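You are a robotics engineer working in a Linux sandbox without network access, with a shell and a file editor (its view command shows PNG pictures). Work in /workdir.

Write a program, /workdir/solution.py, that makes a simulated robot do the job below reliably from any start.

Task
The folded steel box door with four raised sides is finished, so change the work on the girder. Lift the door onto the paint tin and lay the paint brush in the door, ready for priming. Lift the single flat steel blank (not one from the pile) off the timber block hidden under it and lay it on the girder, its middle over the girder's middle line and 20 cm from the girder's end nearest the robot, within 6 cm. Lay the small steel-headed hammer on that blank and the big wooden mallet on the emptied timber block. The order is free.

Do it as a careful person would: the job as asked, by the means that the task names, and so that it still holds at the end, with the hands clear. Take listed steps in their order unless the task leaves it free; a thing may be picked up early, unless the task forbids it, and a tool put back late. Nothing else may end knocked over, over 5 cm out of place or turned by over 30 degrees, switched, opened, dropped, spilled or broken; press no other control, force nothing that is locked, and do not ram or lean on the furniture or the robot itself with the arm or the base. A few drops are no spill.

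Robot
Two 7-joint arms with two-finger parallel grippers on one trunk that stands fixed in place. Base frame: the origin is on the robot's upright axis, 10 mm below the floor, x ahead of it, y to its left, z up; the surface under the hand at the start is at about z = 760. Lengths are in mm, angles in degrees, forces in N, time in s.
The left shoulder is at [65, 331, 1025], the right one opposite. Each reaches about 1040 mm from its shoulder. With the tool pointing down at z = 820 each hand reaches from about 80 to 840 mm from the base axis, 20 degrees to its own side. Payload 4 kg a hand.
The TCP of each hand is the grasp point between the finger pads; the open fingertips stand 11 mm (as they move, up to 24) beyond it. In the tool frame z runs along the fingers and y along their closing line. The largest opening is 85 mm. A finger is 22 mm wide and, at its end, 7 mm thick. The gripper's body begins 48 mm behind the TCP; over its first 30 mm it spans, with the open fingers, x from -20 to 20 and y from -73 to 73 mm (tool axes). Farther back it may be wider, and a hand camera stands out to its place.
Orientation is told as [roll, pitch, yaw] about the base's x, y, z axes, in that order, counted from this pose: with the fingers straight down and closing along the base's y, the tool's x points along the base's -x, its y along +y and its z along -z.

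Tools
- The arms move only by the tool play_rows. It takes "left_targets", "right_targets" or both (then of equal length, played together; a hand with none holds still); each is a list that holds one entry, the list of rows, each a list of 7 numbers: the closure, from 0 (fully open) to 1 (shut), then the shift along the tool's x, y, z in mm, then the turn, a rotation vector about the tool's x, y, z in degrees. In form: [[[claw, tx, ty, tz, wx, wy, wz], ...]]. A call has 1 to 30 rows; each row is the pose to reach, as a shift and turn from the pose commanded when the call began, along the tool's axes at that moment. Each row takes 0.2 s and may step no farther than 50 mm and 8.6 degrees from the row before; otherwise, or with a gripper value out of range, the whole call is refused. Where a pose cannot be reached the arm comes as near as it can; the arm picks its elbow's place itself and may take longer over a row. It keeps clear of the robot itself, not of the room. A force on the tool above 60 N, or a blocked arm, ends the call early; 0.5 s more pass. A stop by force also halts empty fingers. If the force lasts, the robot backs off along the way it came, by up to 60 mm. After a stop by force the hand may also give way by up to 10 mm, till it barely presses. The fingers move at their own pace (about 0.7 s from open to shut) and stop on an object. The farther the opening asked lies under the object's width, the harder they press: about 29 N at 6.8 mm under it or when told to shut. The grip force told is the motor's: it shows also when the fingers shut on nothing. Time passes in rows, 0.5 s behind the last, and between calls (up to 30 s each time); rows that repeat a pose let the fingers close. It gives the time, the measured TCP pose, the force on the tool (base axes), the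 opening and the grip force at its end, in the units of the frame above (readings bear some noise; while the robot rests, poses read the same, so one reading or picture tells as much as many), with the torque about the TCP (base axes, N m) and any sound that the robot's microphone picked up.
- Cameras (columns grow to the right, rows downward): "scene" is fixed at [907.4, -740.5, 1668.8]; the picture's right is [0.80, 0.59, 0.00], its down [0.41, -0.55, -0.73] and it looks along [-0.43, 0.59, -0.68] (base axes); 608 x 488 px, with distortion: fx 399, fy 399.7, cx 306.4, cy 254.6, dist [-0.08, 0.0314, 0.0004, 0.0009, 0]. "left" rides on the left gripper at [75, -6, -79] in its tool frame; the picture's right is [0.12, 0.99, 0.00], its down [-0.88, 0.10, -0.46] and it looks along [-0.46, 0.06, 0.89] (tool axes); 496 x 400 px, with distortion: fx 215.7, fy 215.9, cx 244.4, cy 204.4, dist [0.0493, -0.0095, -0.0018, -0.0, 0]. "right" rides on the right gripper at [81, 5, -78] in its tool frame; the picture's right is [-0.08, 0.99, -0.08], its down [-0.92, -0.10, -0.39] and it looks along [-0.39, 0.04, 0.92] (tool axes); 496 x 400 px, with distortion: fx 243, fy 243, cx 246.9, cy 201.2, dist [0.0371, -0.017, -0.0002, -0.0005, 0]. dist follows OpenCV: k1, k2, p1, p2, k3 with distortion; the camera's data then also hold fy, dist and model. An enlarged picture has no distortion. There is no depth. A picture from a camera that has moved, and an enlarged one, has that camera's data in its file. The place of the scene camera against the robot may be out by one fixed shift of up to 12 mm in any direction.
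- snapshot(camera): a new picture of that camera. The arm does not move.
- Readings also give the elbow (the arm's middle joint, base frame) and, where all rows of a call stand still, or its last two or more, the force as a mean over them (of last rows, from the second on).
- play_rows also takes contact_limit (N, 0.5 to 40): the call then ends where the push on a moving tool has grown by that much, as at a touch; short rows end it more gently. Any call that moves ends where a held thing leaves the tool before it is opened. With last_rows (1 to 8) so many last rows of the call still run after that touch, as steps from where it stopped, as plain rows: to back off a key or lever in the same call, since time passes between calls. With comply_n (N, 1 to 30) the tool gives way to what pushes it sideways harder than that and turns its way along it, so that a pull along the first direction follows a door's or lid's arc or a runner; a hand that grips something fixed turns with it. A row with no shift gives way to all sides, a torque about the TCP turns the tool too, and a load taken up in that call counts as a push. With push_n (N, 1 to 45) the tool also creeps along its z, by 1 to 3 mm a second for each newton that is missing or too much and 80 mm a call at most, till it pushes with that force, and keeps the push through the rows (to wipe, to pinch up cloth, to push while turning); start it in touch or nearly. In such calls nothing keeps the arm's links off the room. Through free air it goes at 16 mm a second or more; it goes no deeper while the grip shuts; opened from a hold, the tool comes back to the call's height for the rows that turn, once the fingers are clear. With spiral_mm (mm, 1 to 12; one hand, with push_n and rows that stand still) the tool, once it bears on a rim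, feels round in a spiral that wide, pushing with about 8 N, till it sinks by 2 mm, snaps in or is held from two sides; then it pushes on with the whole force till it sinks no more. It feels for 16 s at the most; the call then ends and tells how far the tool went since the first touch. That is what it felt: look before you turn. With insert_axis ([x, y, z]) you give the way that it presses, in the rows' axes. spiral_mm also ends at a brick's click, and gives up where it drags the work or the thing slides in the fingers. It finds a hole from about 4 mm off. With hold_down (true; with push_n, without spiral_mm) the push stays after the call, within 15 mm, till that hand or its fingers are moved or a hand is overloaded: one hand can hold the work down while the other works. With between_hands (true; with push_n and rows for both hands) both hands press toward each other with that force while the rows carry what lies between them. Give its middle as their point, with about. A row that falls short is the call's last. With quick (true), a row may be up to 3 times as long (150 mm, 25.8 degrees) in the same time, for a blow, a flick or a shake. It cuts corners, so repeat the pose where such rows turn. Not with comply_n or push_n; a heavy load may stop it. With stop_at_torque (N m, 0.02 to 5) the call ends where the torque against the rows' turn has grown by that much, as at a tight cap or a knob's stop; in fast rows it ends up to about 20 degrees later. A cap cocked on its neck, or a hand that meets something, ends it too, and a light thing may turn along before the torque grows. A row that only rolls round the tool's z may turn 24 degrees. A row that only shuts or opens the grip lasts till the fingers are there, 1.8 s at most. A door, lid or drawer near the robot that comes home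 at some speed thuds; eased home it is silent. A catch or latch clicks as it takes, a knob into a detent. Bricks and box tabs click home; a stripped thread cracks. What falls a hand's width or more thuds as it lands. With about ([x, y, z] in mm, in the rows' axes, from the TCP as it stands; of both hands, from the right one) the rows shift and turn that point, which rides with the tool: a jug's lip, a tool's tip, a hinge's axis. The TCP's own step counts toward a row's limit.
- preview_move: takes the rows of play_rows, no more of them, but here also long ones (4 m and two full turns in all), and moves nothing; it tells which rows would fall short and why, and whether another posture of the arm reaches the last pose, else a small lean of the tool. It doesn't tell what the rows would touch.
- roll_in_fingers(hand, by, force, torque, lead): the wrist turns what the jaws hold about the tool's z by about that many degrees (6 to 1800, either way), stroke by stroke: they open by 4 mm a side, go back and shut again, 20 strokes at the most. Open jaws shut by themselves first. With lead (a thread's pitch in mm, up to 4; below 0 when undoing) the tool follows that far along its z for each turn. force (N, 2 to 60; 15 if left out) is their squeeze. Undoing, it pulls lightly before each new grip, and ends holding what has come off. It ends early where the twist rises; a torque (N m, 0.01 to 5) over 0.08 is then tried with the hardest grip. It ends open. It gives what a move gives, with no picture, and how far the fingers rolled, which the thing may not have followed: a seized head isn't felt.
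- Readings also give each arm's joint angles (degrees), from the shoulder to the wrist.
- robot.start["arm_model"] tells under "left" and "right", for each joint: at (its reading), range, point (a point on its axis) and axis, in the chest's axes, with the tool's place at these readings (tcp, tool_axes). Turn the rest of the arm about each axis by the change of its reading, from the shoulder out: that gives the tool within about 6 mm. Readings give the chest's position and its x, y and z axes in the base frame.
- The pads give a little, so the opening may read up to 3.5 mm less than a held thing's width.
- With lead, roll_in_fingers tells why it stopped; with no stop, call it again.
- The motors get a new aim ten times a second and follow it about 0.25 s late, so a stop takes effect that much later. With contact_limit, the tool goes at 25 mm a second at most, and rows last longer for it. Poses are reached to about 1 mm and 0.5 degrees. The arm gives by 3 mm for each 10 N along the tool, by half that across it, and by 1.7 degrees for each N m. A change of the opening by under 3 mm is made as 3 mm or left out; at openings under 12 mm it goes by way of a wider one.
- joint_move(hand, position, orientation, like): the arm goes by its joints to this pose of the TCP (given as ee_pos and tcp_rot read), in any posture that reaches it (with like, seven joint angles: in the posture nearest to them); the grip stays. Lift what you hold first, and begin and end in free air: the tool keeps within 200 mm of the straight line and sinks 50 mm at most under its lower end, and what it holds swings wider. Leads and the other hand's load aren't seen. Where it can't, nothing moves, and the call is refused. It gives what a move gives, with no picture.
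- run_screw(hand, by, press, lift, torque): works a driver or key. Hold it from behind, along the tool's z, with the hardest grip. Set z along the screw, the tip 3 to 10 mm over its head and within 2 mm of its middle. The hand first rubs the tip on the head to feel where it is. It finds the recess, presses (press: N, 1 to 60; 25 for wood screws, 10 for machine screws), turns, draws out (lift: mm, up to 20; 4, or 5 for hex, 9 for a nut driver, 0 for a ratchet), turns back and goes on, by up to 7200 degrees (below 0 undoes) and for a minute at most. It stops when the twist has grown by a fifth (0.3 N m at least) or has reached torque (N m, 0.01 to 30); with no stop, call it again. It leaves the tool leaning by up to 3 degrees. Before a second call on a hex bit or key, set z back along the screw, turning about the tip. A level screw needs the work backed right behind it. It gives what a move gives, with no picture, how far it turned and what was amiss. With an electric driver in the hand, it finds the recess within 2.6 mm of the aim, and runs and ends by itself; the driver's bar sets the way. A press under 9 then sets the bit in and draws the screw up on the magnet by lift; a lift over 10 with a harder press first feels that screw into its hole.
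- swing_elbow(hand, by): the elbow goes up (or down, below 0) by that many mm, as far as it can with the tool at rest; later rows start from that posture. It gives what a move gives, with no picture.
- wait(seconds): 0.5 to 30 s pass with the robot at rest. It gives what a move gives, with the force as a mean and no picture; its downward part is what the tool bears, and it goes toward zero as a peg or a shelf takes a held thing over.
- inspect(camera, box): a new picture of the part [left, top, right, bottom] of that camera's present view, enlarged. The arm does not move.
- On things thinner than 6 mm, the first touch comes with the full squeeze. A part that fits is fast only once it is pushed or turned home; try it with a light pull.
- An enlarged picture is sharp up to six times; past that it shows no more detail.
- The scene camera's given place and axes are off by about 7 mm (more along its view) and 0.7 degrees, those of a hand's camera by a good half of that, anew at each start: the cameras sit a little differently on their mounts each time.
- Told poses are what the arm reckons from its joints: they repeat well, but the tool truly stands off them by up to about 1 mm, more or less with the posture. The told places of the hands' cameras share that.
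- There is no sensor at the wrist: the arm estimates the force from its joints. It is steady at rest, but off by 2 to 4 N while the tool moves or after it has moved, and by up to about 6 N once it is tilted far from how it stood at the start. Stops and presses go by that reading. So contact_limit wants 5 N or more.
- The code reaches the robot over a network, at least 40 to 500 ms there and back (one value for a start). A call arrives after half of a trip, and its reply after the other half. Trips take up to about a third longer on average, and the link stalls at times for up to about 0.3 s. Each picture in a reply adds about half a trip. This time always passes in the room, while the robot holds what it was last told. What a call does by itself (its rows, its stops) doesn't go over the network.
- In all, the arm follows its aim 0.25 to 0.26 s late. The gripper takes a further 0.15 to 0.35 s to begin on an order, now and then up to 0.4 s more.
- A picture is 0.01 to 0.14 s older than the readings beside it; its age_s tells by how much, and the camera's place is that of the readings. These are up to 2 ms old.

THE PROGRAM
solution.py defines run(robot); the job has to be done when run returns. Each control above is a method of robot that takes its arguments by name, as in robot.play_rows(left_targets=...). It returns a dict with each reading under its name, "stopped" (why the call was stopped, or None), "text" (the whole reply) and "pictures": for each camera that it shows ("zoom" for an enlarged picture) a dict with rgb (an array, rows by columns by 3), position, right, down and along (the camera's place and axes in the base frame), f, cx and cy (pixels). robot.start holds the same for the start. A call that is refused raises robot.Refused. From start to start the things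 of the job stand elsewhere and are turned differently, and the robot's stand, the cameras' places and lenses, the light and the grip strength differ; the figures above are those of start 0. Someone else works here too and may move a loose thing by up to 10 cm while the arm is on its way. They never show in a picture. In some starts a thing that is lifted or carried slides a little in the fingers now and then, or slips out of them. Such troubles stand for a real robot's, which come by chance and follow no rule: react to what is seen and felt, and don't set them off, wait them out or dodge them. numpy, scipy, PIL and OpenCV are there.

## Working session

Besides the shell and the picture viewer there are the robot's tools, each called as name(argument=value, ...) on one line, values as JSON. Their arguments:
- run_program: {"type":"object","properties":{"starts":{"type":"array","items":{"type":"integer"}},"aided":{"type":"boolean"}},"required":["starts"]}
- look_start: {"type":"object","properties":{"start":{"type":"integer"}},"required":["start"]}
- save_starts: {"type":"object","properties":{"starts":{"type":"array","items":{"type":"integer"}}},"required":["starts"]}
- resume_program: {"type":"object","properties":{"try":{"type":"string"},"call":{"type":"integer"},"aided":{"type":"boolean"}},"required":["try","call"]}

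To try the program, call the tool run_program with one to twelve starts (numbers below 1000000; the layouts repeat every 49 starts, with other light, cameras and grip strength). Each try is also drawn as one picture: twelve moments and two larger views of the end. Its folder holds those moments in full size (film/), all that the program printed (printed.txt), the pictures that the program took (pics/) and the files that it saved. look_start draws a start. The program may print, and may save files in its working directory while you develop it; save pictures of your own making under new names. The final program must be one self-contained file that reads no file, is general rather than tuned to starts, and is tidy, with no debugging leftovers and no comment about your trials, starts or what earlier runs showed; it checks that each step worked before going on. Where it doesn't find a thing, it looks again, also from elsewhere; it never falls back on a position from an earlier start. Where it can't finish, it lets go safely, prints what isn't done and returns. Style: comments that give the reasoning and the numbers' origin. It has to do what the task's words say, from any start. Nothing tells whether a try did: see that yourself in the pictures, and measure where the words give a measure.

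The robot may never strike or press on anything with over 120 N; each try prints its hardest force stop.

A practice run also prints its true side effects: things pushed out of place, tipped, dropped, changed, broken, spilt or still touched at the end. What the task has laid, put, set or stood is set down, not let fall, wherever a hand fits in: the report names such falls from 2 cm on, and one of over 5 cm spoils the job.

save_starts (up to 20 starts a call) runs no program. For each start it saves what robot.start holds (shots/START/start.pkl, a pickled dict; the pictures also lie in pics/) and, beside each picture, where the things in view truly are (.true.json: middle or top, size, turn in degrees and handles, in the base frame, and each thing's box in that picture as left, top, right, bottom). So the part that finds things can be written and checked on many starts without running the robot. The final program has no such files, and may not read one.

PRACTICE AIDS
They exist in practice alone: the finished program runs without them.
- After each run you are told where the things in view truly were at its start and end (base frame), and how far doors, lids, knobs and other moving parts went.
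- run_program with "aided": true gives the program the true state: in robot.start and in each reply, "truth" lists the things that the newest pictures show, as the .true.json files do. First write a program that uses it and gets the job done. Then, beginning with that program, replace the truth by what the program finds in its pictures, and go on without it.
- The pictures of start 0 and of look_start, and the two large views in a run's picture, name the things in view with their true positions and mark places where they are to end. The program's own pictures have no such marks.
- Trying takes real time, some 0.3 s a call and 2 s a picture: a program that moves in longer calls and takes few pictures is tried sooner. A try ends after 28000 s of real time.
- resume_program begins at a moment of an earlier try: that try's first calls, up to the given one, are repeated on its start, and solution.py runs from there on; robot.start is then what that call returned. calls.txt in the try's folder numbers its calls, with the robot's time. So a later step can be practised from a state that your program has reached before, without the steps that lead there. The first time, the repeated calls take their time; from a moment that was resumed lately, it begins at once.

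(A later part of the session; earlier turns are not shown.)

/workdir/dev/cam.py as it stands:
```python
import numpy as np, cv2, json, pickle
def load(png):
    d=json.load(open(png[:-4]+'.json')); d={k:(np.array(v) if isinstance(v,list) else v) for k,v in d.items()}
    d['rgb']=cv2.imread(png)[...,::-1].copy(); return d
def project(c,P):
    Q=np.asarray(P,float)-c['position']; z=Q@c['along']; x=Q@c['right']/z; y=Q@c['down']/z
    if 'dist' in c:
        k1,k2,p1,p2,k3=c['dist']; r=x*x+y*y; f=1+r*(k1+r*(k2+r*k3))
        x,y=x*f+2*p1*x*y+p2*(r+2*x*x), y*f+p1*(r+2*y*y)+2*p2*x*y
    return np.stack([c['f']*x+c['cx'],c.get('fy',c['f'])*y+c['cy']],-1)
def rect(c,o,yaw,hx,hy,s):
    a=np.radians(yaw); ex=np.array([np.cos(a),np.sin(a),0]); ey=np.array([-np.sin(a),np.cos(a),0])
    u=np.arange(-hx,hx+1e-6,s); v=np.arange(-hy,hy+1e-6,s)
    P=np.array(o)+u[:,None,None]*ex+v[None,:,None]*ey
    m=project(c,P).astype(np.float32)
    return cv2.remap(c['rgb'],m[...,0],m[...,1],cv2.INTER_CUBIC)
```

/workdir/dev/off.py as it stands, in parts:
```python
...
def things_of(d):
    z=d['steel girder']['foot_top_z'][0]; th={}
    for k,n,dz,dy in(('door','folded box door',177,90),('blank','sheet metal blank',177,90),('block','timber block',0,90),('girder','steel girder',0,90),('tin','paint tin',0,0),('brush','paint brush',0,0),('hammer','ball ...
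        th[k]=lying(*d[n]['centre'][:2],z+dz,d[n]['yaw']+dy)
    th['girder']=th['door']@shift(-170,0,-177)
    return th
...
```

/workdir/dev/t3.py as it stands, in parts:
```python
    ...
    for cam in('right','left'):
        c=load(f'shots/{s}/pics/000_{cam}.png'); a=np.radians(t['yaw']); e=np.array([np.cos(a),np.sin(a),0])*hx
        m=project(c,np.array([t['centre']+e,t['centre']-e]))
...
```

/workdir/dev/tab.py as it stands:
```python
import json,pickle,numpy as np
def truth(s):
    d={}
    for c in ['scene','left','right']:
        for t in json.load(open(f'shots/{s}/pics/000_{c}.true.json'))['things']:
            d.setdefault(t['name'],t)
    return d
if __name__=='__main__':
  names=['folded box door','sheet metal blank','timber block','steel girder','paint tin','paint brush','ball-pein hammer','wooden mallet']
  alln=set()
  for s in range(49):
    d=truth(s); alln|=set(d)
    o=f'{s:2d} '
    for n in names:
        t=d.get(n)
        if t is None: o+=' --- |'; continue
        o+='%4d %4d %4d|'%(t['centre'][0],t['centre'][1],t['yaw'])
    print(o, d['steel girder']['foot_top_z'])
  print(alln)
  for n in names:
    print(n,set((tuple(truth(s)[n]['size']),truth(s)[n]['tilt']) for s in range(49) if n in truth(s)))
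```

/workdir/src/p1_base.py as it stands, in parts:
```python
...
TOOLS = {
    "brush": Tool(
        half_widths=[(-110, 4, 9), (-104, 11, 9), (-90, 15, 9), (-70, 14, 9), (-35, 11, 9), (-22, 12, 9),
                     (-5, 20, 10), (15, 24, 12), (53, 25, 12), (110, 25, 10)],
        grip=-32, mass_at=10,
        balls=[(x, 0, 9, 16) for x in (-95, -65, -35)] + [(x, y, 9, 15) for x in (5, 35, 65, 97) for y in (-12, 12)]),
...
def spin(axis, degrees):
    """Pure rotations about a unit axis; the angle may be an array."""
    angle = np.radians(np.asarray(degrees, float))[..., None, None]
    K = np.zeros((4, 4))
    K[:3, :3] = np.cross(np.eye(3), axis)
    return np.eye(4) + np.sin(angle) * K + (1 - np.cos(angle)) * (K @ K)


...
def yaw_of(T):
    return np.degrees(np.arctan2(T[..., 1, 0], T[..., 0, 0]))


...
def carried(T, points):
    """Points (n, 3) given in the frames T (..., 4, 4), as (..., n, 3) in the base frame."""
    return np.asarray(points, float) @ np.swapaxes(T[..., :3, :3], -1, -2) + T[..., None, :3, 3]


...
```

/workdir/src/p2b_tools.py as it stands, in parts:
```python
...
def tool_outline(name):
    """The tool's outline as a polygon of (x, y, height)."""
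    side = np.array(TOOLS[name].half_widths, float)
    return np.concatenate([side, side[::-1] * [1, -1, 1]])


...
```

run_program(starts=[1,24,26,42,43,37], aided=true)

```text
start 1: the program ran to its end; ended at 670 s after 159 calls; force stops 0; side effects: none; picture: runs/008_start1/film.png
truly, at the start (base frame, mm): folded box door middle [844.0, 13.0, 919.0], turned -90.0 degrees; paint tin middle [802.0, -573.0, 820.0], turned -40.0 degrees; paint brush middle [447.0, 41.0, 749.0], turned -125.0 degrees; sheet metal blank middle [745.0, 393.0, 919.0], turned -90.0 degrees; steel girder middle [1479.0, 15.0, 830.0], turned -90.0 degrees; ball-pein hammer middle [500.0, -452.0, 753.0], turned 125.0 degrees; wooden mallet middle [407.0, 431.0, 773.0], turned -72.0 degrees; timber block middle [745.0, 393.0, 830.0], turned -90.0 degrees; lock end hem of the seventh blank middle [524.0, 394.0, 919.0], turned to 0.0 degrees (shut 0.0, open 90.0); lock end flange of the seventh blank middle [553.0, 393.0, 919.0], turned to 0.0 degrees (shut 0.0, open 90.0); lock end hem of the folded box door middle [676.0, 14.0, 959.0], turned to 172.0 degrees (shut 0.0, open 90.0); lock end flange of the folded box door middle [675.0, 14.0, 941.0], turned to 90.0 degrees (shut 0.0, open 90.0); right side hem of the seventh blank middle [744.0, 203.0, 919.0], turned to 0.0 degrees (shut 0.0, open 90.0); right side flange of the seventh blank middle [745.0, 232.0, 919.0], turned to 0.0 degrees (shut 0.0, open 90.0)
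truly, at the end (base frame, mm): folded box door middle [798.0, -572.0, 900.0], turned -121.0 degrees; paint tin middle [802.0, -573.0, 820.0], turned -40.0 degrees; paint brush middle [794.0, -572.0, 909.0], turned -165.0 degrees; sheet metal blank middle [875.0, 14.0, 919.0], turned -90.0 degrees; steel girder middle [1479.0, 15.0, 830.0], turned -90.0 degrees; ball-pein hammer middle [869.0, -10.0, 931.0], turned 165.0 degrees; wooden mallet middle [677.0, 392.0, 941.0], turned 1.0 degrees; timber block middle [745.0, 393.0, 830.0], turned -90.0 degrees; left side hem of the seventh blank middle [875.0, 204.0, 919.0], turned to -0.0 degrees (shut 0.0, open 90.0); left side flange of the seventh blank middle [875.0, 175.0, 919.0], turned to 0.0 degrees (shut 0.0, open 90.0); lock end hem of the folded box door middle [655.0, -485.0, 940.0], turned to 172.0 degrees (shut 0.0, open 90.0); lock end flange of the folded box door middle [654.0, -484.0, 922.0], turned to 90.0 degrees (shut 0.0, open 90.0); lock end flange of the seventh blank middle [683.0, 14.0, 919.0], turned to -0.0 degrees (shut 0.0, open 90.0); lock end hem of the seventh blank middle [654.0, 14.0, 919.0], turned to -0.0 degrees (shut 0.0, open 90.0)
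truly, parts that move: lock end hem of the seventh blank turns from 0 (shut) to 90 (open) degrees: 0 at the start, 0 to 0 on the way, -0 at the end; lock end flange of the seventh blank turns from 0 (shut) to 90 (open) degrees: 0 at the start, 0 to 0 on the way, -0 at the end; lock end hem of the folded box door turns from 0 (shut) to 90 (open) degrees: 172 at the start, 172 to 172 on the way, 172 at the end; lock end flange of the folded box door turns from 0 (shut) to 90 (open) degrees: 90 at the start, 90 to 90 on the way, 90 at the end; right side hem of the seventh blank turns from 0 (shut) to 90 (open) degrees: 0 at the start, 0 to 0 on the way, -0 at the end; right side flange of the seventh blank turns from 0 (shut) to 90 (open) degrees: 0 at the start, 0 to 0 on the way, 0 at the end; right side hem of the folded box door turns from 0 (shut) to 90 (open) degrees: 172 at the start, 172 to 172.1 on the way, 172.1 at the end; right side flange of the folded box door turns from 0 (shut) to 90 (open) degrees: 90 at the start, 89.9 to 90 on the way, 89.9 at the end
door room 35 left right
   tilt 0
door off goal [-4. -1.  0.] 1
blank room 52 left right
   tilt 0
blank off goal [1. 1. 0.] 0
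brush room 60 right
   tilt 0
brush off goal [ 4. -1.  0.] 1
hammer room 61 left
   tilt 1
hammer off goal [-0.  0.  0.] 0
mallet room 71 left
solution.py:680: RuntimeWarning: invalid value encountered in arccos
  cost = 100 * hidden + 0.03 * span + 0.3 * np.degrees(np.arccos(rays[:, 2]))
mallet joint_move was refused: it found no way there; nothing moved
mallet room 25 left
mallet SETBACK joint_move was refused: it found no way there; nothing moved

start 24: the program crashed; ended at 108 s after 18 calls; force stops 0; side effects: none; picture: runs/008_start24/film.png
truly, at the start (base frame, mm): folded box door middle [649.0, 157.0, 930.0], turned -88.0 degrees; paint tin middle [729.0, -433.0, 831.0], turned -139.0 degrees; paint brush middle [275.0, 116.0, 761.0], turned -118.0 degrees; sheet metal blank middle [536.0, 534.0, 930.0], turned -88.0 degrees; steel girder middle [1283.0, 182.0, 841.0], turned -88.0 degrees; ball-pein hammer middle [379.0, -438.0, 764.0], turned 101.0 degrees; wooden mallet middle [523.0, 332.0, 784.0], turned -167.0 degrees; timber block middle [536.0, 534.0, 841.0], turned -88.0 degrees; right side flange of the seventh blank middle [541.0, 373.0, 930.0], turned to 0.0 degrees (shut 0.0, open 90.0); right side hem of the seventh blank middle [542.0, 344.0, 930.0], turned to 0.0 degrees (shut 0.0, open 90.0); lock end hem of the folded box door middle [480.0, 152.0, 970.0], turned to 172.0 degrees (shut 0.0, open 90.0); lock end flange of the seventh blank middle [345.0, 528.0, 930.0], turned to 0.0 degrees (shut 0.0, open 90.0); lock end flange of the folded box door middle [480.0, 152.0, 953.0], turned to 90.0 degrees (shut 0.0, open 90.0); lock end hem of the seventh blank middle [315.0, 527.0, 930.0], turned to 0.0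 degrees (shut 0.0, open 90.0); left side hem of the folded box door middle [644.0, 295.0, 970.0], turned to 172.0 degrees (shut 0.0, open 90.0); left side flange of the folded box door middle [644.0, 296.0, 953.0], turned to 90.0 degrees (shut 0.0, open 90.0)
truly, at the end (base frame, mm): folded box door middle [649.0, 157.0, 930.0], turned -88.0 degrees; paint tin middle [729.0, -433.0, 831.0], turned -139.0 degrees; paint brush middle [275.0, 116.0, 761.0], turned -118.0 degrees; sheet metal blank middle [536.0, 534.0, 930.0], turned -88.0 degrees; steel girder middle [1283.0, 182.0, 841.0], turned -88.0 degrees; ball-pein hammer middle [379.0, -438.0, 764.0], turned 101.0 degrees; wooden mallet middle [523.0, 332.0, 784.0], turned -167.0 degrees; timber block middle [536.0, 534.0, 841.0], turned -88.0 degrees; left side hem of the folded box door middle [644.0, 295.0, 970.0], turned to 172.0 degrees (shut 0.0, open 90.0); lock end hem of the folded box door middle [480.0, 152.0, 970.0], turned to 172.0 degrees (shut 0.0, open 90.0); left side flange of the folded box door middle [644.0, 296.0, 953.0], turned to 90.0 degrees (shut 0.0, open 90.0); lock end flange of the folded box door middle [480.0, 152.0, 953.0], turned to 90.0 degrees (shut 0.0, open 90.0); right side hem of the folded box door middle [653.0, 20.0, 970.0], turned to 172.0 degrees (shut 0.0, open 90.0); right side flange of the folded box door middle [653.0, 19.0, 953.0], turned to 90.0 degrees (shut 0.0, open 90.0); right side hem of the seventh blank middle [542.0, 344.0, 930.0], turned to 0.0 degrees (shut 0.0, open 90.0); hinge end hem of the folded box door middle [817.0, 163.0, 970.0], turned to 172.0 degrees (shut 0.0, open 90.0)
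truly, parts that move: right side flange of the seventh blank turns from 0 (shut) to 90 (open) degrees: 0 at the start, 0 to 0 on the way, 0 at the end; right side hem of the seventh blank turns from 0 (shut) to 90 (open) degrees: 0 at the start, 0 to 0 on the way, 0 at the end; lock end hem of the folded box door turns from 0 (shut) to 90 (open) degrees: 172 at the start, 172 to 172 on the way, 172 at the end; lock end flange of the seventh blank turns from 0 (shut) to 90 (open) degrees: 0 at the start, 0 to 0 on the way, 0 at the end; lock end flange of the folded box door turns from 0 (shut) to 90 (open) degrees: 90 at the start, 90 to 90 on the way, 90 at the end; lock end hem of the seventh blank turns from 0 (shut) to 90 (open) degrees: 0 at the start, 0 to 0 on the way, 0 at the end; left side hem of the folded box door turns from 0 (shut) to 90 (open) degrees: 172 at the start, 172 to 172 on the way, 172 at the end; left side flange of the folded box door turns from 0 (shut) to 90 (open) degrees: 90 at the start, 90 to 90 on the way, 90 at the end
Traceback (most recent call last):
  File "solution.py", line 977, in run
    job.eyes.survey()
    ~~~~~~~~~~~~~~~^^
  File "solution.py", line 726, in survey
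    self.arms.travel(hand, looking((x, y, NOMINAL_TABLE + h), *rest), NOMINAL_TABLE + TRAVEL_HEIGHT)
    ~~~~~~~~~~~~~~~~^^^^^^^^^^^^^^^^^^^^^^^^^^^^^^^^^^^^^^^^^^^^^^^^^^^^^^^^^^^^^^^^^^^^^^^^^^^^^^^^
  File "solution.py", line 858, in travel
    stopped = self.call("joint_move", hand=hand, position=end[:3, 3].tolist(), orientation=orientation.tolist(),
  File "solution.py", line 794, in call
    raise Setback(f"{control} was refused: {refusal}") from None
<run_path>.Setback: joint_move was refused: it found no way there; nothing moved

start 26: the program ran to its end; ended at 571 s after 135 calls; force stops 0; side effects: hammer on the floor; hammer was dropped, not set down; picture: runs/008_start26/film.png
truly, at the start (base frame, mm): folded box door middle [782.0, -65.0, 933.0], turned -92.0 degrees; paint tin middle [668.0, -551.0, 835.0], turned -69.0 degrees; paint brush middle [359.0, -399.0, 764.0], turned 113.0 degrees; sheet metal blank middle [699.0, 318.0, 933.0], turned -92.0 degrees; steel girder middle [1417.0, -89.0, 844.0], turned -92.0 degrees; ball-pein hammer middle [523.0, -347.0, 767.0], turned -74.0 degrees; wooden mallet middle [418.0, 32.0, 788.0], turned 57.0 degrees; timber block middle [699.0, 318.0, 844.0], turned -92.0 degrees; lock end hem of the folded box door middle [614.0, -58.0, 974.0], turned to 172.0 degrees (shut 0.0, open 90.0); lock end hem of the seventh blank middle [478.0, 327.0, 933.0], turned to 0.0 degrees (shut 0.0, open 90.0); lock end flange of the folded box door middle [614.0, -58.0, 956.0], turned to 90.0 degrees (shut 0.0, open 90.0); lock end flange of the seventh blank middle [507.0, 326.0, 933.0], turned to 0.0 degrees (shut 0.0, open 90.0); right side hem of the seventh blank middle [691.0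, 128.0, 933.0], turned to 0.0 degrees (shut 0.0, open 90.0); right side flange of the seventh blank middle [692.0, 157.0, 933.0], turned to 0.0 degrees (shut 0.0, open 90.0); right side hem of the folded box door middle [777.0, -203.0, 974.0], turned to 172.0 degrees (shut 0.0, open 90.0); right side flange of the folded box door middle [777.0, -204.0, 956.0], turned to 90.0 degrees (shut 0.0, open 90.0)
truly, at the end (base frame, mm): folded box door middle [665.0, -548.0, 914.0], turned -124.0 degrees; paint brush middle [670.0, -547.0, 923.0], turned 26.0 degrees; sheet metal blank middle [798.0, -66.0, 933.0], turned -92.0 degrees; steel girder middle [1417.0, -89.0, 844.0], turned -92.0 degrees; wooden mallet middle [418.0, 32.0, 788.0], turned 57.0 degrees; timber block middle [699.0, 318.0, 844.0], turned -92.0 degrees; lock end hem of the seventh blank middle [577.0, -57.0, 933.0], turned to -0.0 degrees (shut 0.0, open 90.0); lock end flange of the seventh blank middle [606.0, -58.0, 933.0], turned to -0.0 degrees (shut 0.0, open 90.0)
truly, parts that move: lock end hem of the folded box door turns from 0 (shut) to 90 (open) degrees: 172 at the start, 172 to 172 on the way, 172 at the end; lock end hem of the seventh blank turns from 0 (shut) to 90 (open) degrees: 0 at the start, 0 to 0 on the way, -0 at the end; lock end flange of the folded box door turns from 0 (shut) to 90 (open) degrees: 90 at the start, 90 to 90 on the way, 90 at the end; lock end flange of the seventh blank turns from 0 (shut) to 90 (open) degrees: 0 at the start, 0 to 0 on the way, -0 at the end; right side hem of the seventh blank turns from 0 (shut) to 90 (open) degrees: 0 at the start, 0 to 0 on the way, -0 at the end; right side flange of the seventh blank turns from 0 (shut)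 to 90 (open) degrees: 0 at the start, 0 to 0 on the way, -0 at the end; right side hem of the folded box door turns from 0 (shut) to 90 (open) degrees: 172 at the start, 172 to 172 on the way, 172 at the end; right side flange of the folded box door turns from 0 (shut) to 90 (open) degrees: 90 at the start, 90 to 90 on the way, 90 at the end
park? hammer -43.46417647684475 62.062519897270846
hammer room 62 right
   tilt 105
hammer off goal [ 257.  -53. -711.] -159
door room 30 left right
   tilt 0
door off goal [-4.  1. -1.] 0
blank room 28 left right
   tilt 0
blank off goal [ 0. -0.  0.] 0
brush room 57 right
   tilt 0
brush off goal [ 5. -1.  0.] 0
hammer room -2 right
hammer play_rows was refused: row 1 steps farther than a row can; nothing moved
hammer room -2 right
hammer SETBACK the move was stopped: stopped in row 22 (right hand): the force on the tool changed by as much as was asked; the commanded pose now lies on the row's line, as far along as the tool got

start 42: the program crashed; ended at 101 s after 18 calls; force stops 0; side effects: none; picture: runs/008_start42/film.png
truly, at the start (base frame, mm): folded box door middle [604.0, -61.0, 925.0], turned -90.0 degrees; paint tin middle [630.0, -399.0, 827.0], turned 115.0 degrees; paint brush middle [276.0, -155.0, 756.0], turned -87.0 degrees; sheet metal blank middle [506.0, 319.0, 925.0], turned -90.0 degrees; steel girder middle [1239.0, -60.0, 836.0], turned -90.0 degrees; ball-pein hammer middle [293.0, -506.0, 759.0], turned -9.0 degrees; wooden mallet middle [275.0, 228.0, 779.0], turned -90.0 degrees; timber block middle [506.0, 319.0, 836.0], turned -90.0 degrees; right side flange of the seventh blank middle [505.0, 157.0, 925.0], turned to 0.0 degrees (shut 0.0, open 90.0); right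 side hem of the seventh blank middle [505.0, 128.0, 925.0], turned to 0.0 degrees (shut 0.0, open 90.0); left side hem of the folded box door middle [605.0, 76.0, 966.0], turned to 172.0 degrees (shut 0.0, open 90.0); lock end hem of the folded box door middle [436.0, -61.0, 966.0], turned to 172.0 degrees (shut 0.0, open 90.0); left side flange of the folded box door middle [605.0, 77.0, 948.0], turned to 90.0 degrees (shut 0.0, open 90.0); lock end flange of the folded box door middle [435.0, -61.0, 948.0], turned to 90.0 degrees (shut 0.0, open 90.0); right side hem of the folded box door middle [604.0, -199.0, 966.0], turned to 172.0 degrees (shut 0.0, open 90.0); lock end flange of the seventh blank middle [314.0, 319.0, 925.0], turned to 0.0 degrees (shut 0.0, open 90.0)
truly, at the end (base frame, mm): folded box door middle [604.0, -61.0, 925.0], turned -90.0 degrees; paint tin middle [630.0, -399.0, 827.0], turned 115.0 degrees; paint brush middle [276.0, -155.0, 756.0], turned -87.0 degrees; sheet metal blank middle [506.0, 319.0, 925.0], turned -90.0 degrees; steel girder middle [1239.0, -60.0, 836.0], turned -90.0 degrees; ball-pein hammer middle [293.0, -506.0, 759.0], turned -9.0 degrees; wooden mallet middle [275.0, 228.0, 779.0], turned -90.0 degrees; left side hem of the folded box door middle [605.0, 76.0, 966.0], turned to 172.0 degrees (shut 0.0, open 90.0); left side flange of the folded box door middle [605.0, 77.0, 948.0], turned to 90.0 degrees (shut 0.0, open 90.0); right side flange of the seventh blank middle [505.0, 157.0, 925.0], turned to 0.0 degrees (shut 0.0, open 90.0); right side hem of the seventh blank middle [505.0, 128.0, 925.0], turned to 0.0 degrees (shut 0.0, open 90.0); hinge end flange of the seventh blank middle [697.0, 318.0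, 925.0], turned to -0.0 degrees (shut 0.0, open 90.0); hinge end hem of the seventh blank middle [726.0, 318.0, 925.0], turned to -0.0 degrees (shut 0.0, open 90.0); lock end hem of the folded box door middle [436.0, -61.0, 966.0], turned to 172.0 degrees (shut 0.0, open 90.0); hinge end hem of the folded box door middle [772.0, -62.0, 966.0], turned to 172.0 degrees (shut 0.0, open 90.0)
truly, parts that move: right side flange of the seventh blank turns from 0 (shut) to 90 (open) degrees: 0 at the start, 0 to 0 on the way, 0 at the end; right side hem of the seventh blank turns from 0 (shut) to 90 (open) degrees: 0 at the start, 0 to 0 on the way, 0 at the end; left side hem of the folded box door turns from 0 (shut) to 90 (open) degrees: 172 at the start, 172 to 172 on the way, 172 at the end; lock end hem of the folded box door turns from 0 (shut) to 90 (open) degrees: 172 at the start, 172 to 172 on the way, 172 at the end; left side flange of the folded box door turns from 0 (shut) to 90 (open) degrees: 90 at the start, 90 to 90 on the way, 90 at the end; lock end flange of the folded box door turns from 0 (shut) to 90 (open) degrees: 90 at the start, 90 to 90 on the way, 90 at the end; right side hem of the folded box door turns from 0 (shut) to 90 (open) degrees: 172 at the start, 172 to 172 on the way, 172 at the end; lock end flange of the seventh blank turns from 0 (shut) to 90 (open) degrees: 0 at the start, 0 to 0 on the way, 0 at the end
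Traceback (most recent call last):
  File "solution.py", line 977, in run
    job.eyes.survey()
    ~~~~~~~~~~~~~~~^^
  File "solution.py", line 726, in survey
    self.arms.travel(hand, looking((x, y, NOMINAL_TABLE + h), *rest), NOMINAL_TABLE + TRAVEL_HEIGHT)
    ~~~~~~~~~~~~~~~~^^^^^^^^^^^^^^^^^^^^^^^^^^^^^^^^^^^^^^^^^^^^^^^^^^^^^^^^^^^^^^^^^^^^^^^^^^^^^^^^
  File "solution.py", line 858, in travel
    stopped = self.call("joint_move", hand=hand, position=end[:3, 3].tolist(), orientation=orientation.tolist(),
  File "solution.py", line 794, in call
    raise Setback(f"{control} was refused: {refusal}") from None
<run_path>.Setback: joint_move was refused: it found no way there; nothing moved

start 43: the program ran to its end; ended at 659 s after 175 calls; force stops 0; side effects: none; picture: runs/008_start43/film.png
truly, at the start (base frame, mm): folded box door middle [696.0, 30.0, 923.0], turned -92.0 degrees; paint tin middle [603.0, -403.0, 824.0], turned 168.0 degrees; paint brush middle [382.0, -51.0, 753.0], turned -27.0 degrees; sheet metal blank middle [607.0, 413.0, 923.0], turned -92.0 degrees; steel girder middle [1331.0, 15.0, 834.0], turned -92.0 degrees; ball-pein hammer middle [365.0, -328.0, 757.0], turned 3.0 degrees; wooden mallet middle [375.0, 323.0, 777.0], turned -90.0 degrees; timber block middle [607.0, 413.0, 834.0], turned -92.0 degrees; lock end hem of the folded box door middle [528.0, 35.0, 963.0], turned to 172.0 degrees (shut 0.0, open 90.0); lock end flange of the folded box door middle [527.0, 35.0, 945.0], turned to 90.0 degrees (shut 0.0, open 90.0); right side hem of the folded box door middle [692.0, -108.0, 963.0], turned to 172.0 degrees (shut 0.0, open 90.0); right side flange of the folded box door middle [692.0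, -109.0, 945.0], turned to 90.0 degrees (shut 0.0, open 90.0); lock end hem of the seventh blank middle [387.0, 419.0, 923.0], turned to 0.0 degrees (shut 0.0, open 90.0); lock end flange of the seventh blank middle [416.0, 418.0, 923.0], turned to 0.0 degrees (shut 0.0, open 90.0); right side hem of the seventh blank middle [602.0, 223.0, 923.0], turned to 0.0 degrees (shut 0.0, open 90.0); right side flange of the seventh blank middle [603.0, 252.0, 923.0], turned to 0.0 degrees (shut 0.0, open 90.0)
truly, at the end (base frame, mm): folded box door middle [636.0, -425.0, 904.0], turned -145.0 degrees; paint tin middle [603.0, -403.0, 824.0], turned 168.0 degrees; paint brush middle [466.0, -18.0, 753.0], turned -24.0 degrees; sheet metal blank middle [740.0, 27.0, 923.0], turned -99.0 degrees; steel girder middle [1331.0, 15.0, 834.0], turned -92.0 degrees; ball-pein hammer middle [725.0, 28.0, 935.0], turned 177.0 degrees; wooden mallet middle [538.0, 416.0, 945.0], turned -2.0 degrees; timber block middle [607.0, 413.0, 834.0], turned -92.0 degrees; right side hem of the folded box door middle [523.0, -503.0, 944.0], turned to 172.0 degrees (shut 0.0, open 90.0); right side flange of the folded box door middle [522.0, -504.0, 926.0], turned to 90.0 degrees (shut 0.0, open 90.0); left side hem of the seventh blank middle [770.0, 215.0, 923.0], turned to -0.0 degrees (shut 0.0, open 90.0); left side flange of the seventh blank middle [765.0, 187.0, 923.0], turned to -0.0 degrees (shut 0.0, open 90.0); lock end hem of the folded box door middle [539.0, -287.0, 944.0], turned to 172.0 degrees (shut 0.0, open 90.0); lock end flange of the folded box door middle [539.0, -286.0, 926.0], turned to 90.0 degrees (shut 0.0, open 90.0); lock end flange of the seventh blank middle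 [551.0, 58.0, 923.0], turned to 0.0 degrees (shut 0.0, open 90.0); lock end hem of the seventh blank middle [522.0, 62.0, 923.0], turned to -0.0 degrees (shut 0.0, open 90.0)
truly, parts that move: lock end hem of the folded box door turns from 0 (shut) to 90 (open) degrees: 172 at the start, 172 to 172 on the way, 172 at the end; lock end flange of the folded box door turns from 0 (shut) to 90 (open) degrees: 90 at the start, 90 to 90 on the way, 90 at the end; right side hem of the folded box door turns from 0 (shut) to 90 (open) degrees: 172 at the start, 172 to 172 on the way, 172 at the end; right side flange of the folded box door turns from 0 (shut) to 90 (open) degrees: 90 at the start, 90 to 90 on the way, 90 at the end; lock end hem of the seventh blank turns from 0 (shut) to 90 (open) degrees: 0 at the start, 0 to 0 on the way, -0 at the end; lock end flange of the seventh blank turns from 0 (shut) to 90 (open) degrees: 0 at the start, 0 to 0 on the way, 0 at the end; right side hem of the seventh blank turns from 0 (shut) to 90 (open) degrees: 0 at the start, 0 to 0 on the way, -0 at the end; right side flange of the seventh blank turns from 0 (shut) to 90 (open) degrees: 0 at the start, 0 to 0 on the way, -0 at the end
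park? hammer -19.898375079355354 40.28414880748282
hammer room 40 right
   tilt 1
hammer off goal [-0. -1.  0.] -1
door room 53 left right
   tilt 0
door off goal [ 1. -1.  0.] 0
blank room 1 left right
blank joint_move was refused: it found no way there; nothing moved
blank room 1 left right
   tilt 0
blank off goal [ 0. -1.  0.] 0
brush room 53 right
   tilt 0
brush off goal [-298.  283. -159.] 3
hammer room 57 left
   tilt 1
hammer off goal [-1.  1.  0.] -1
mallet room 69 left
solution.py:680: RuntimeWarning: invalid value encountered in arccos
  cost = 100 * hidden + 0.03 * span + 0.3 * np.degrees(np.arccos(rays[:, 2]))
mallet joint_move was refused: it found no way there; nothing moved
mallet room 25 left
mallet SETBACK joint_move was refused: it found no way there; nothing moved

start 37: the program ran to its end; ended at 598 s after 152 calls; force stops 0; side effects: hammer is still touched; blank east flange is still touched; picture: runs/008_start37/film.png
truly, at the start (base frame, mm): folded box door middle [652.0, 13.0, 937.0], turned -93.0 degrees; paint tin middle [518.0, -422.0, 839.0], turned -35.0 degrees; paint brush middle [443.0, -197.0, 768.0], turned 12.0 degrees; sheet metal blank middle [574.0, 399.0, 937.0], turned -93.0 degrees; steel girder middle [1286.0, -20.0, 848.0], turned -93.0 degrees; ball-pein hammer middle [270.0, -490.0, 771.0], turned 73.0 degrees; wooden mallet middle [344.0, 324.0, 792.0], turned -96.0 degrees; timber block middle [574.0, 399.0, 848.0], turned -93.0 degrees; lock end hem of the folded box door middle [484.0, 23.0, 978.0], turned to 172.0 degrees (shut 0.0, open 90.0); right side hem of the seventh blank middle [563.0, 209.0, 937.0], turned to 0.0 degrees (shut 0.0, open 90.0); lock end flange of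 the folded box door middle [483.0, 23.0, 960.0], turned to 90.0 degrees (shut 0.0, open 90.0); right side flange of the seventh blank middle [564.0, 238.0, 937.0], turned to 0.0 degrees (shut 0.0, open 90.0); left side hem of the folded box door middle [660.0, 151.0, 978.0], turned to 172.0 degrees (shut 0.0, open 90.0); left side flange of the folded box door middle [660.0, 151.0, 960.0], turned to 90.0 degrees (shut 0.0, open 90.0); lock end flange of the seventh blank middle [382.0, 410.0, 937.0], turned to 0.0 degrees (shut 0.0, open 90.0); lock end hem of the seventh blank middle [353.0, 411.0, 937.0], turned to 0.0 degrees (shut 0.0, open 90.0)
truly, at the end (base frame, mm): folded box door middle [741.0, -396.0, 761.0], turned -179.0 degrees; paint tin middle [518.0, -422.0, 839.0], turned -35.0 degrees; paint brush middle [795.0, -466.0, 770.0], turned 59.0 degrees; sheet metal blank middle [753.0, 171.0, 873.0], turned -92.0 degrees; steel girder middle [1286.0, -20.0, 848.0], turned -93.0 degrees; ball-pein hammer middle [686.0, 16.0, 999.0], turned 177.0 degrees; wooden mallet middle [344.0, 324.0, 792.0], turned -96.0 degrees; timber block middle [573.0, 401.0, 848.0], turned -92.0 degrees; right side hem of the seventh blank middle [747.0, 15.0, 981.0], turned to -0.0 degrees (shut 0.0, open 90.0); right side flange of the seventh blank middle [748.0, 39.0, 965.0], turned to 0.0 degrees (shut 0.0, open 90.0); lock end flange of the seventh blank middle [562.0, 180.0, 874.0], turned to 0.0 degrees (shut 0.0, open 90.0); lock end hem of the folded box door middle [739.0, -227.0, 802.0], turned to 172.0 degrees (shut 0.0, open 90.0); lock end flange of the folded box door middle [739.0, -227.0, 784.0], turned to 90.0 degrees (shut 0.0, open 90.0); left side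 flange of the seventh blank middle [758.0, 303.0, 781.0], turned to 1.4 degrees (shut 0.0, open 90.0); hinge end flange of the seventh blank middle [945.0, 162.0, 871.0], turned to -0.0 degrees (shut 0.0, open 90.0); left side hem of the seventh blank middle [759.0, 328.0, 765.0], turned to 0.0 degrees (shut 0.0, open 90.0)
truly, parts that move: lock end hem of the folded box door turns from 0 (shut) to 90 (open) degrees: 172 at the start, 172 to 172 on the way, 172 at the end; right side hem of the seventh blank turns from 0 (shut) to 90 (open) degrees: 0 at the start, 0 to 0 on the way, -0 at the end; lock end flange of the folded box door turns from 0 (shut) to 90 (open) degrees: 90 at the start, 90 to 90 on the way, 90 at the end; right side flange of the seventh blank turns from 0 (shut) to 90 (open) degrees: 0 at the start, 0 to 0 on the way, 0 at the end; left side hem of the folded box door turns from 0 (shut) to 90 (open) degrees: 172 at the start, 172 to 172 on the way, 172 at the end; left side flange of the folded box door turns from 0 (shut) to 90 (open) degrees: 90 at the start, 90 to 90 on the way, 90 at the end; lock end flange of the seventh blank turns from 0 (shut) to 90 (open) degrees: 0 at the start, 0 to 0 on the way, 0 at the end; lock end hem of the seventh blank turns from 0 (shut) to 90 (open) degrees: 0 at the start, 0 to 0 on the way, 0 at the end
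park? brush -3.716292388268748 64.9077197256449
brush room 65 right
   tilt 0
brush off goal [-1.  0.  1.] 0
park? hammer -16.306664706072535 84.30973223577212
hammer room 84 left
   tilt 1
hammer off goal [-1.  0.  1.] 0
door room 56 left right
   tilt 0
door off goal [-1. -0. -1.] 0
blank room 9 left right
   tilt 0
blank off goal [-0. -1.  0.] 0
brush room 53 right
   tilt 0
brush off goal [ 3. -0.  0.] 0
hammer room 57 left
hammer SETBACK the left hand fell short by 14 mm and 2 degrees
```

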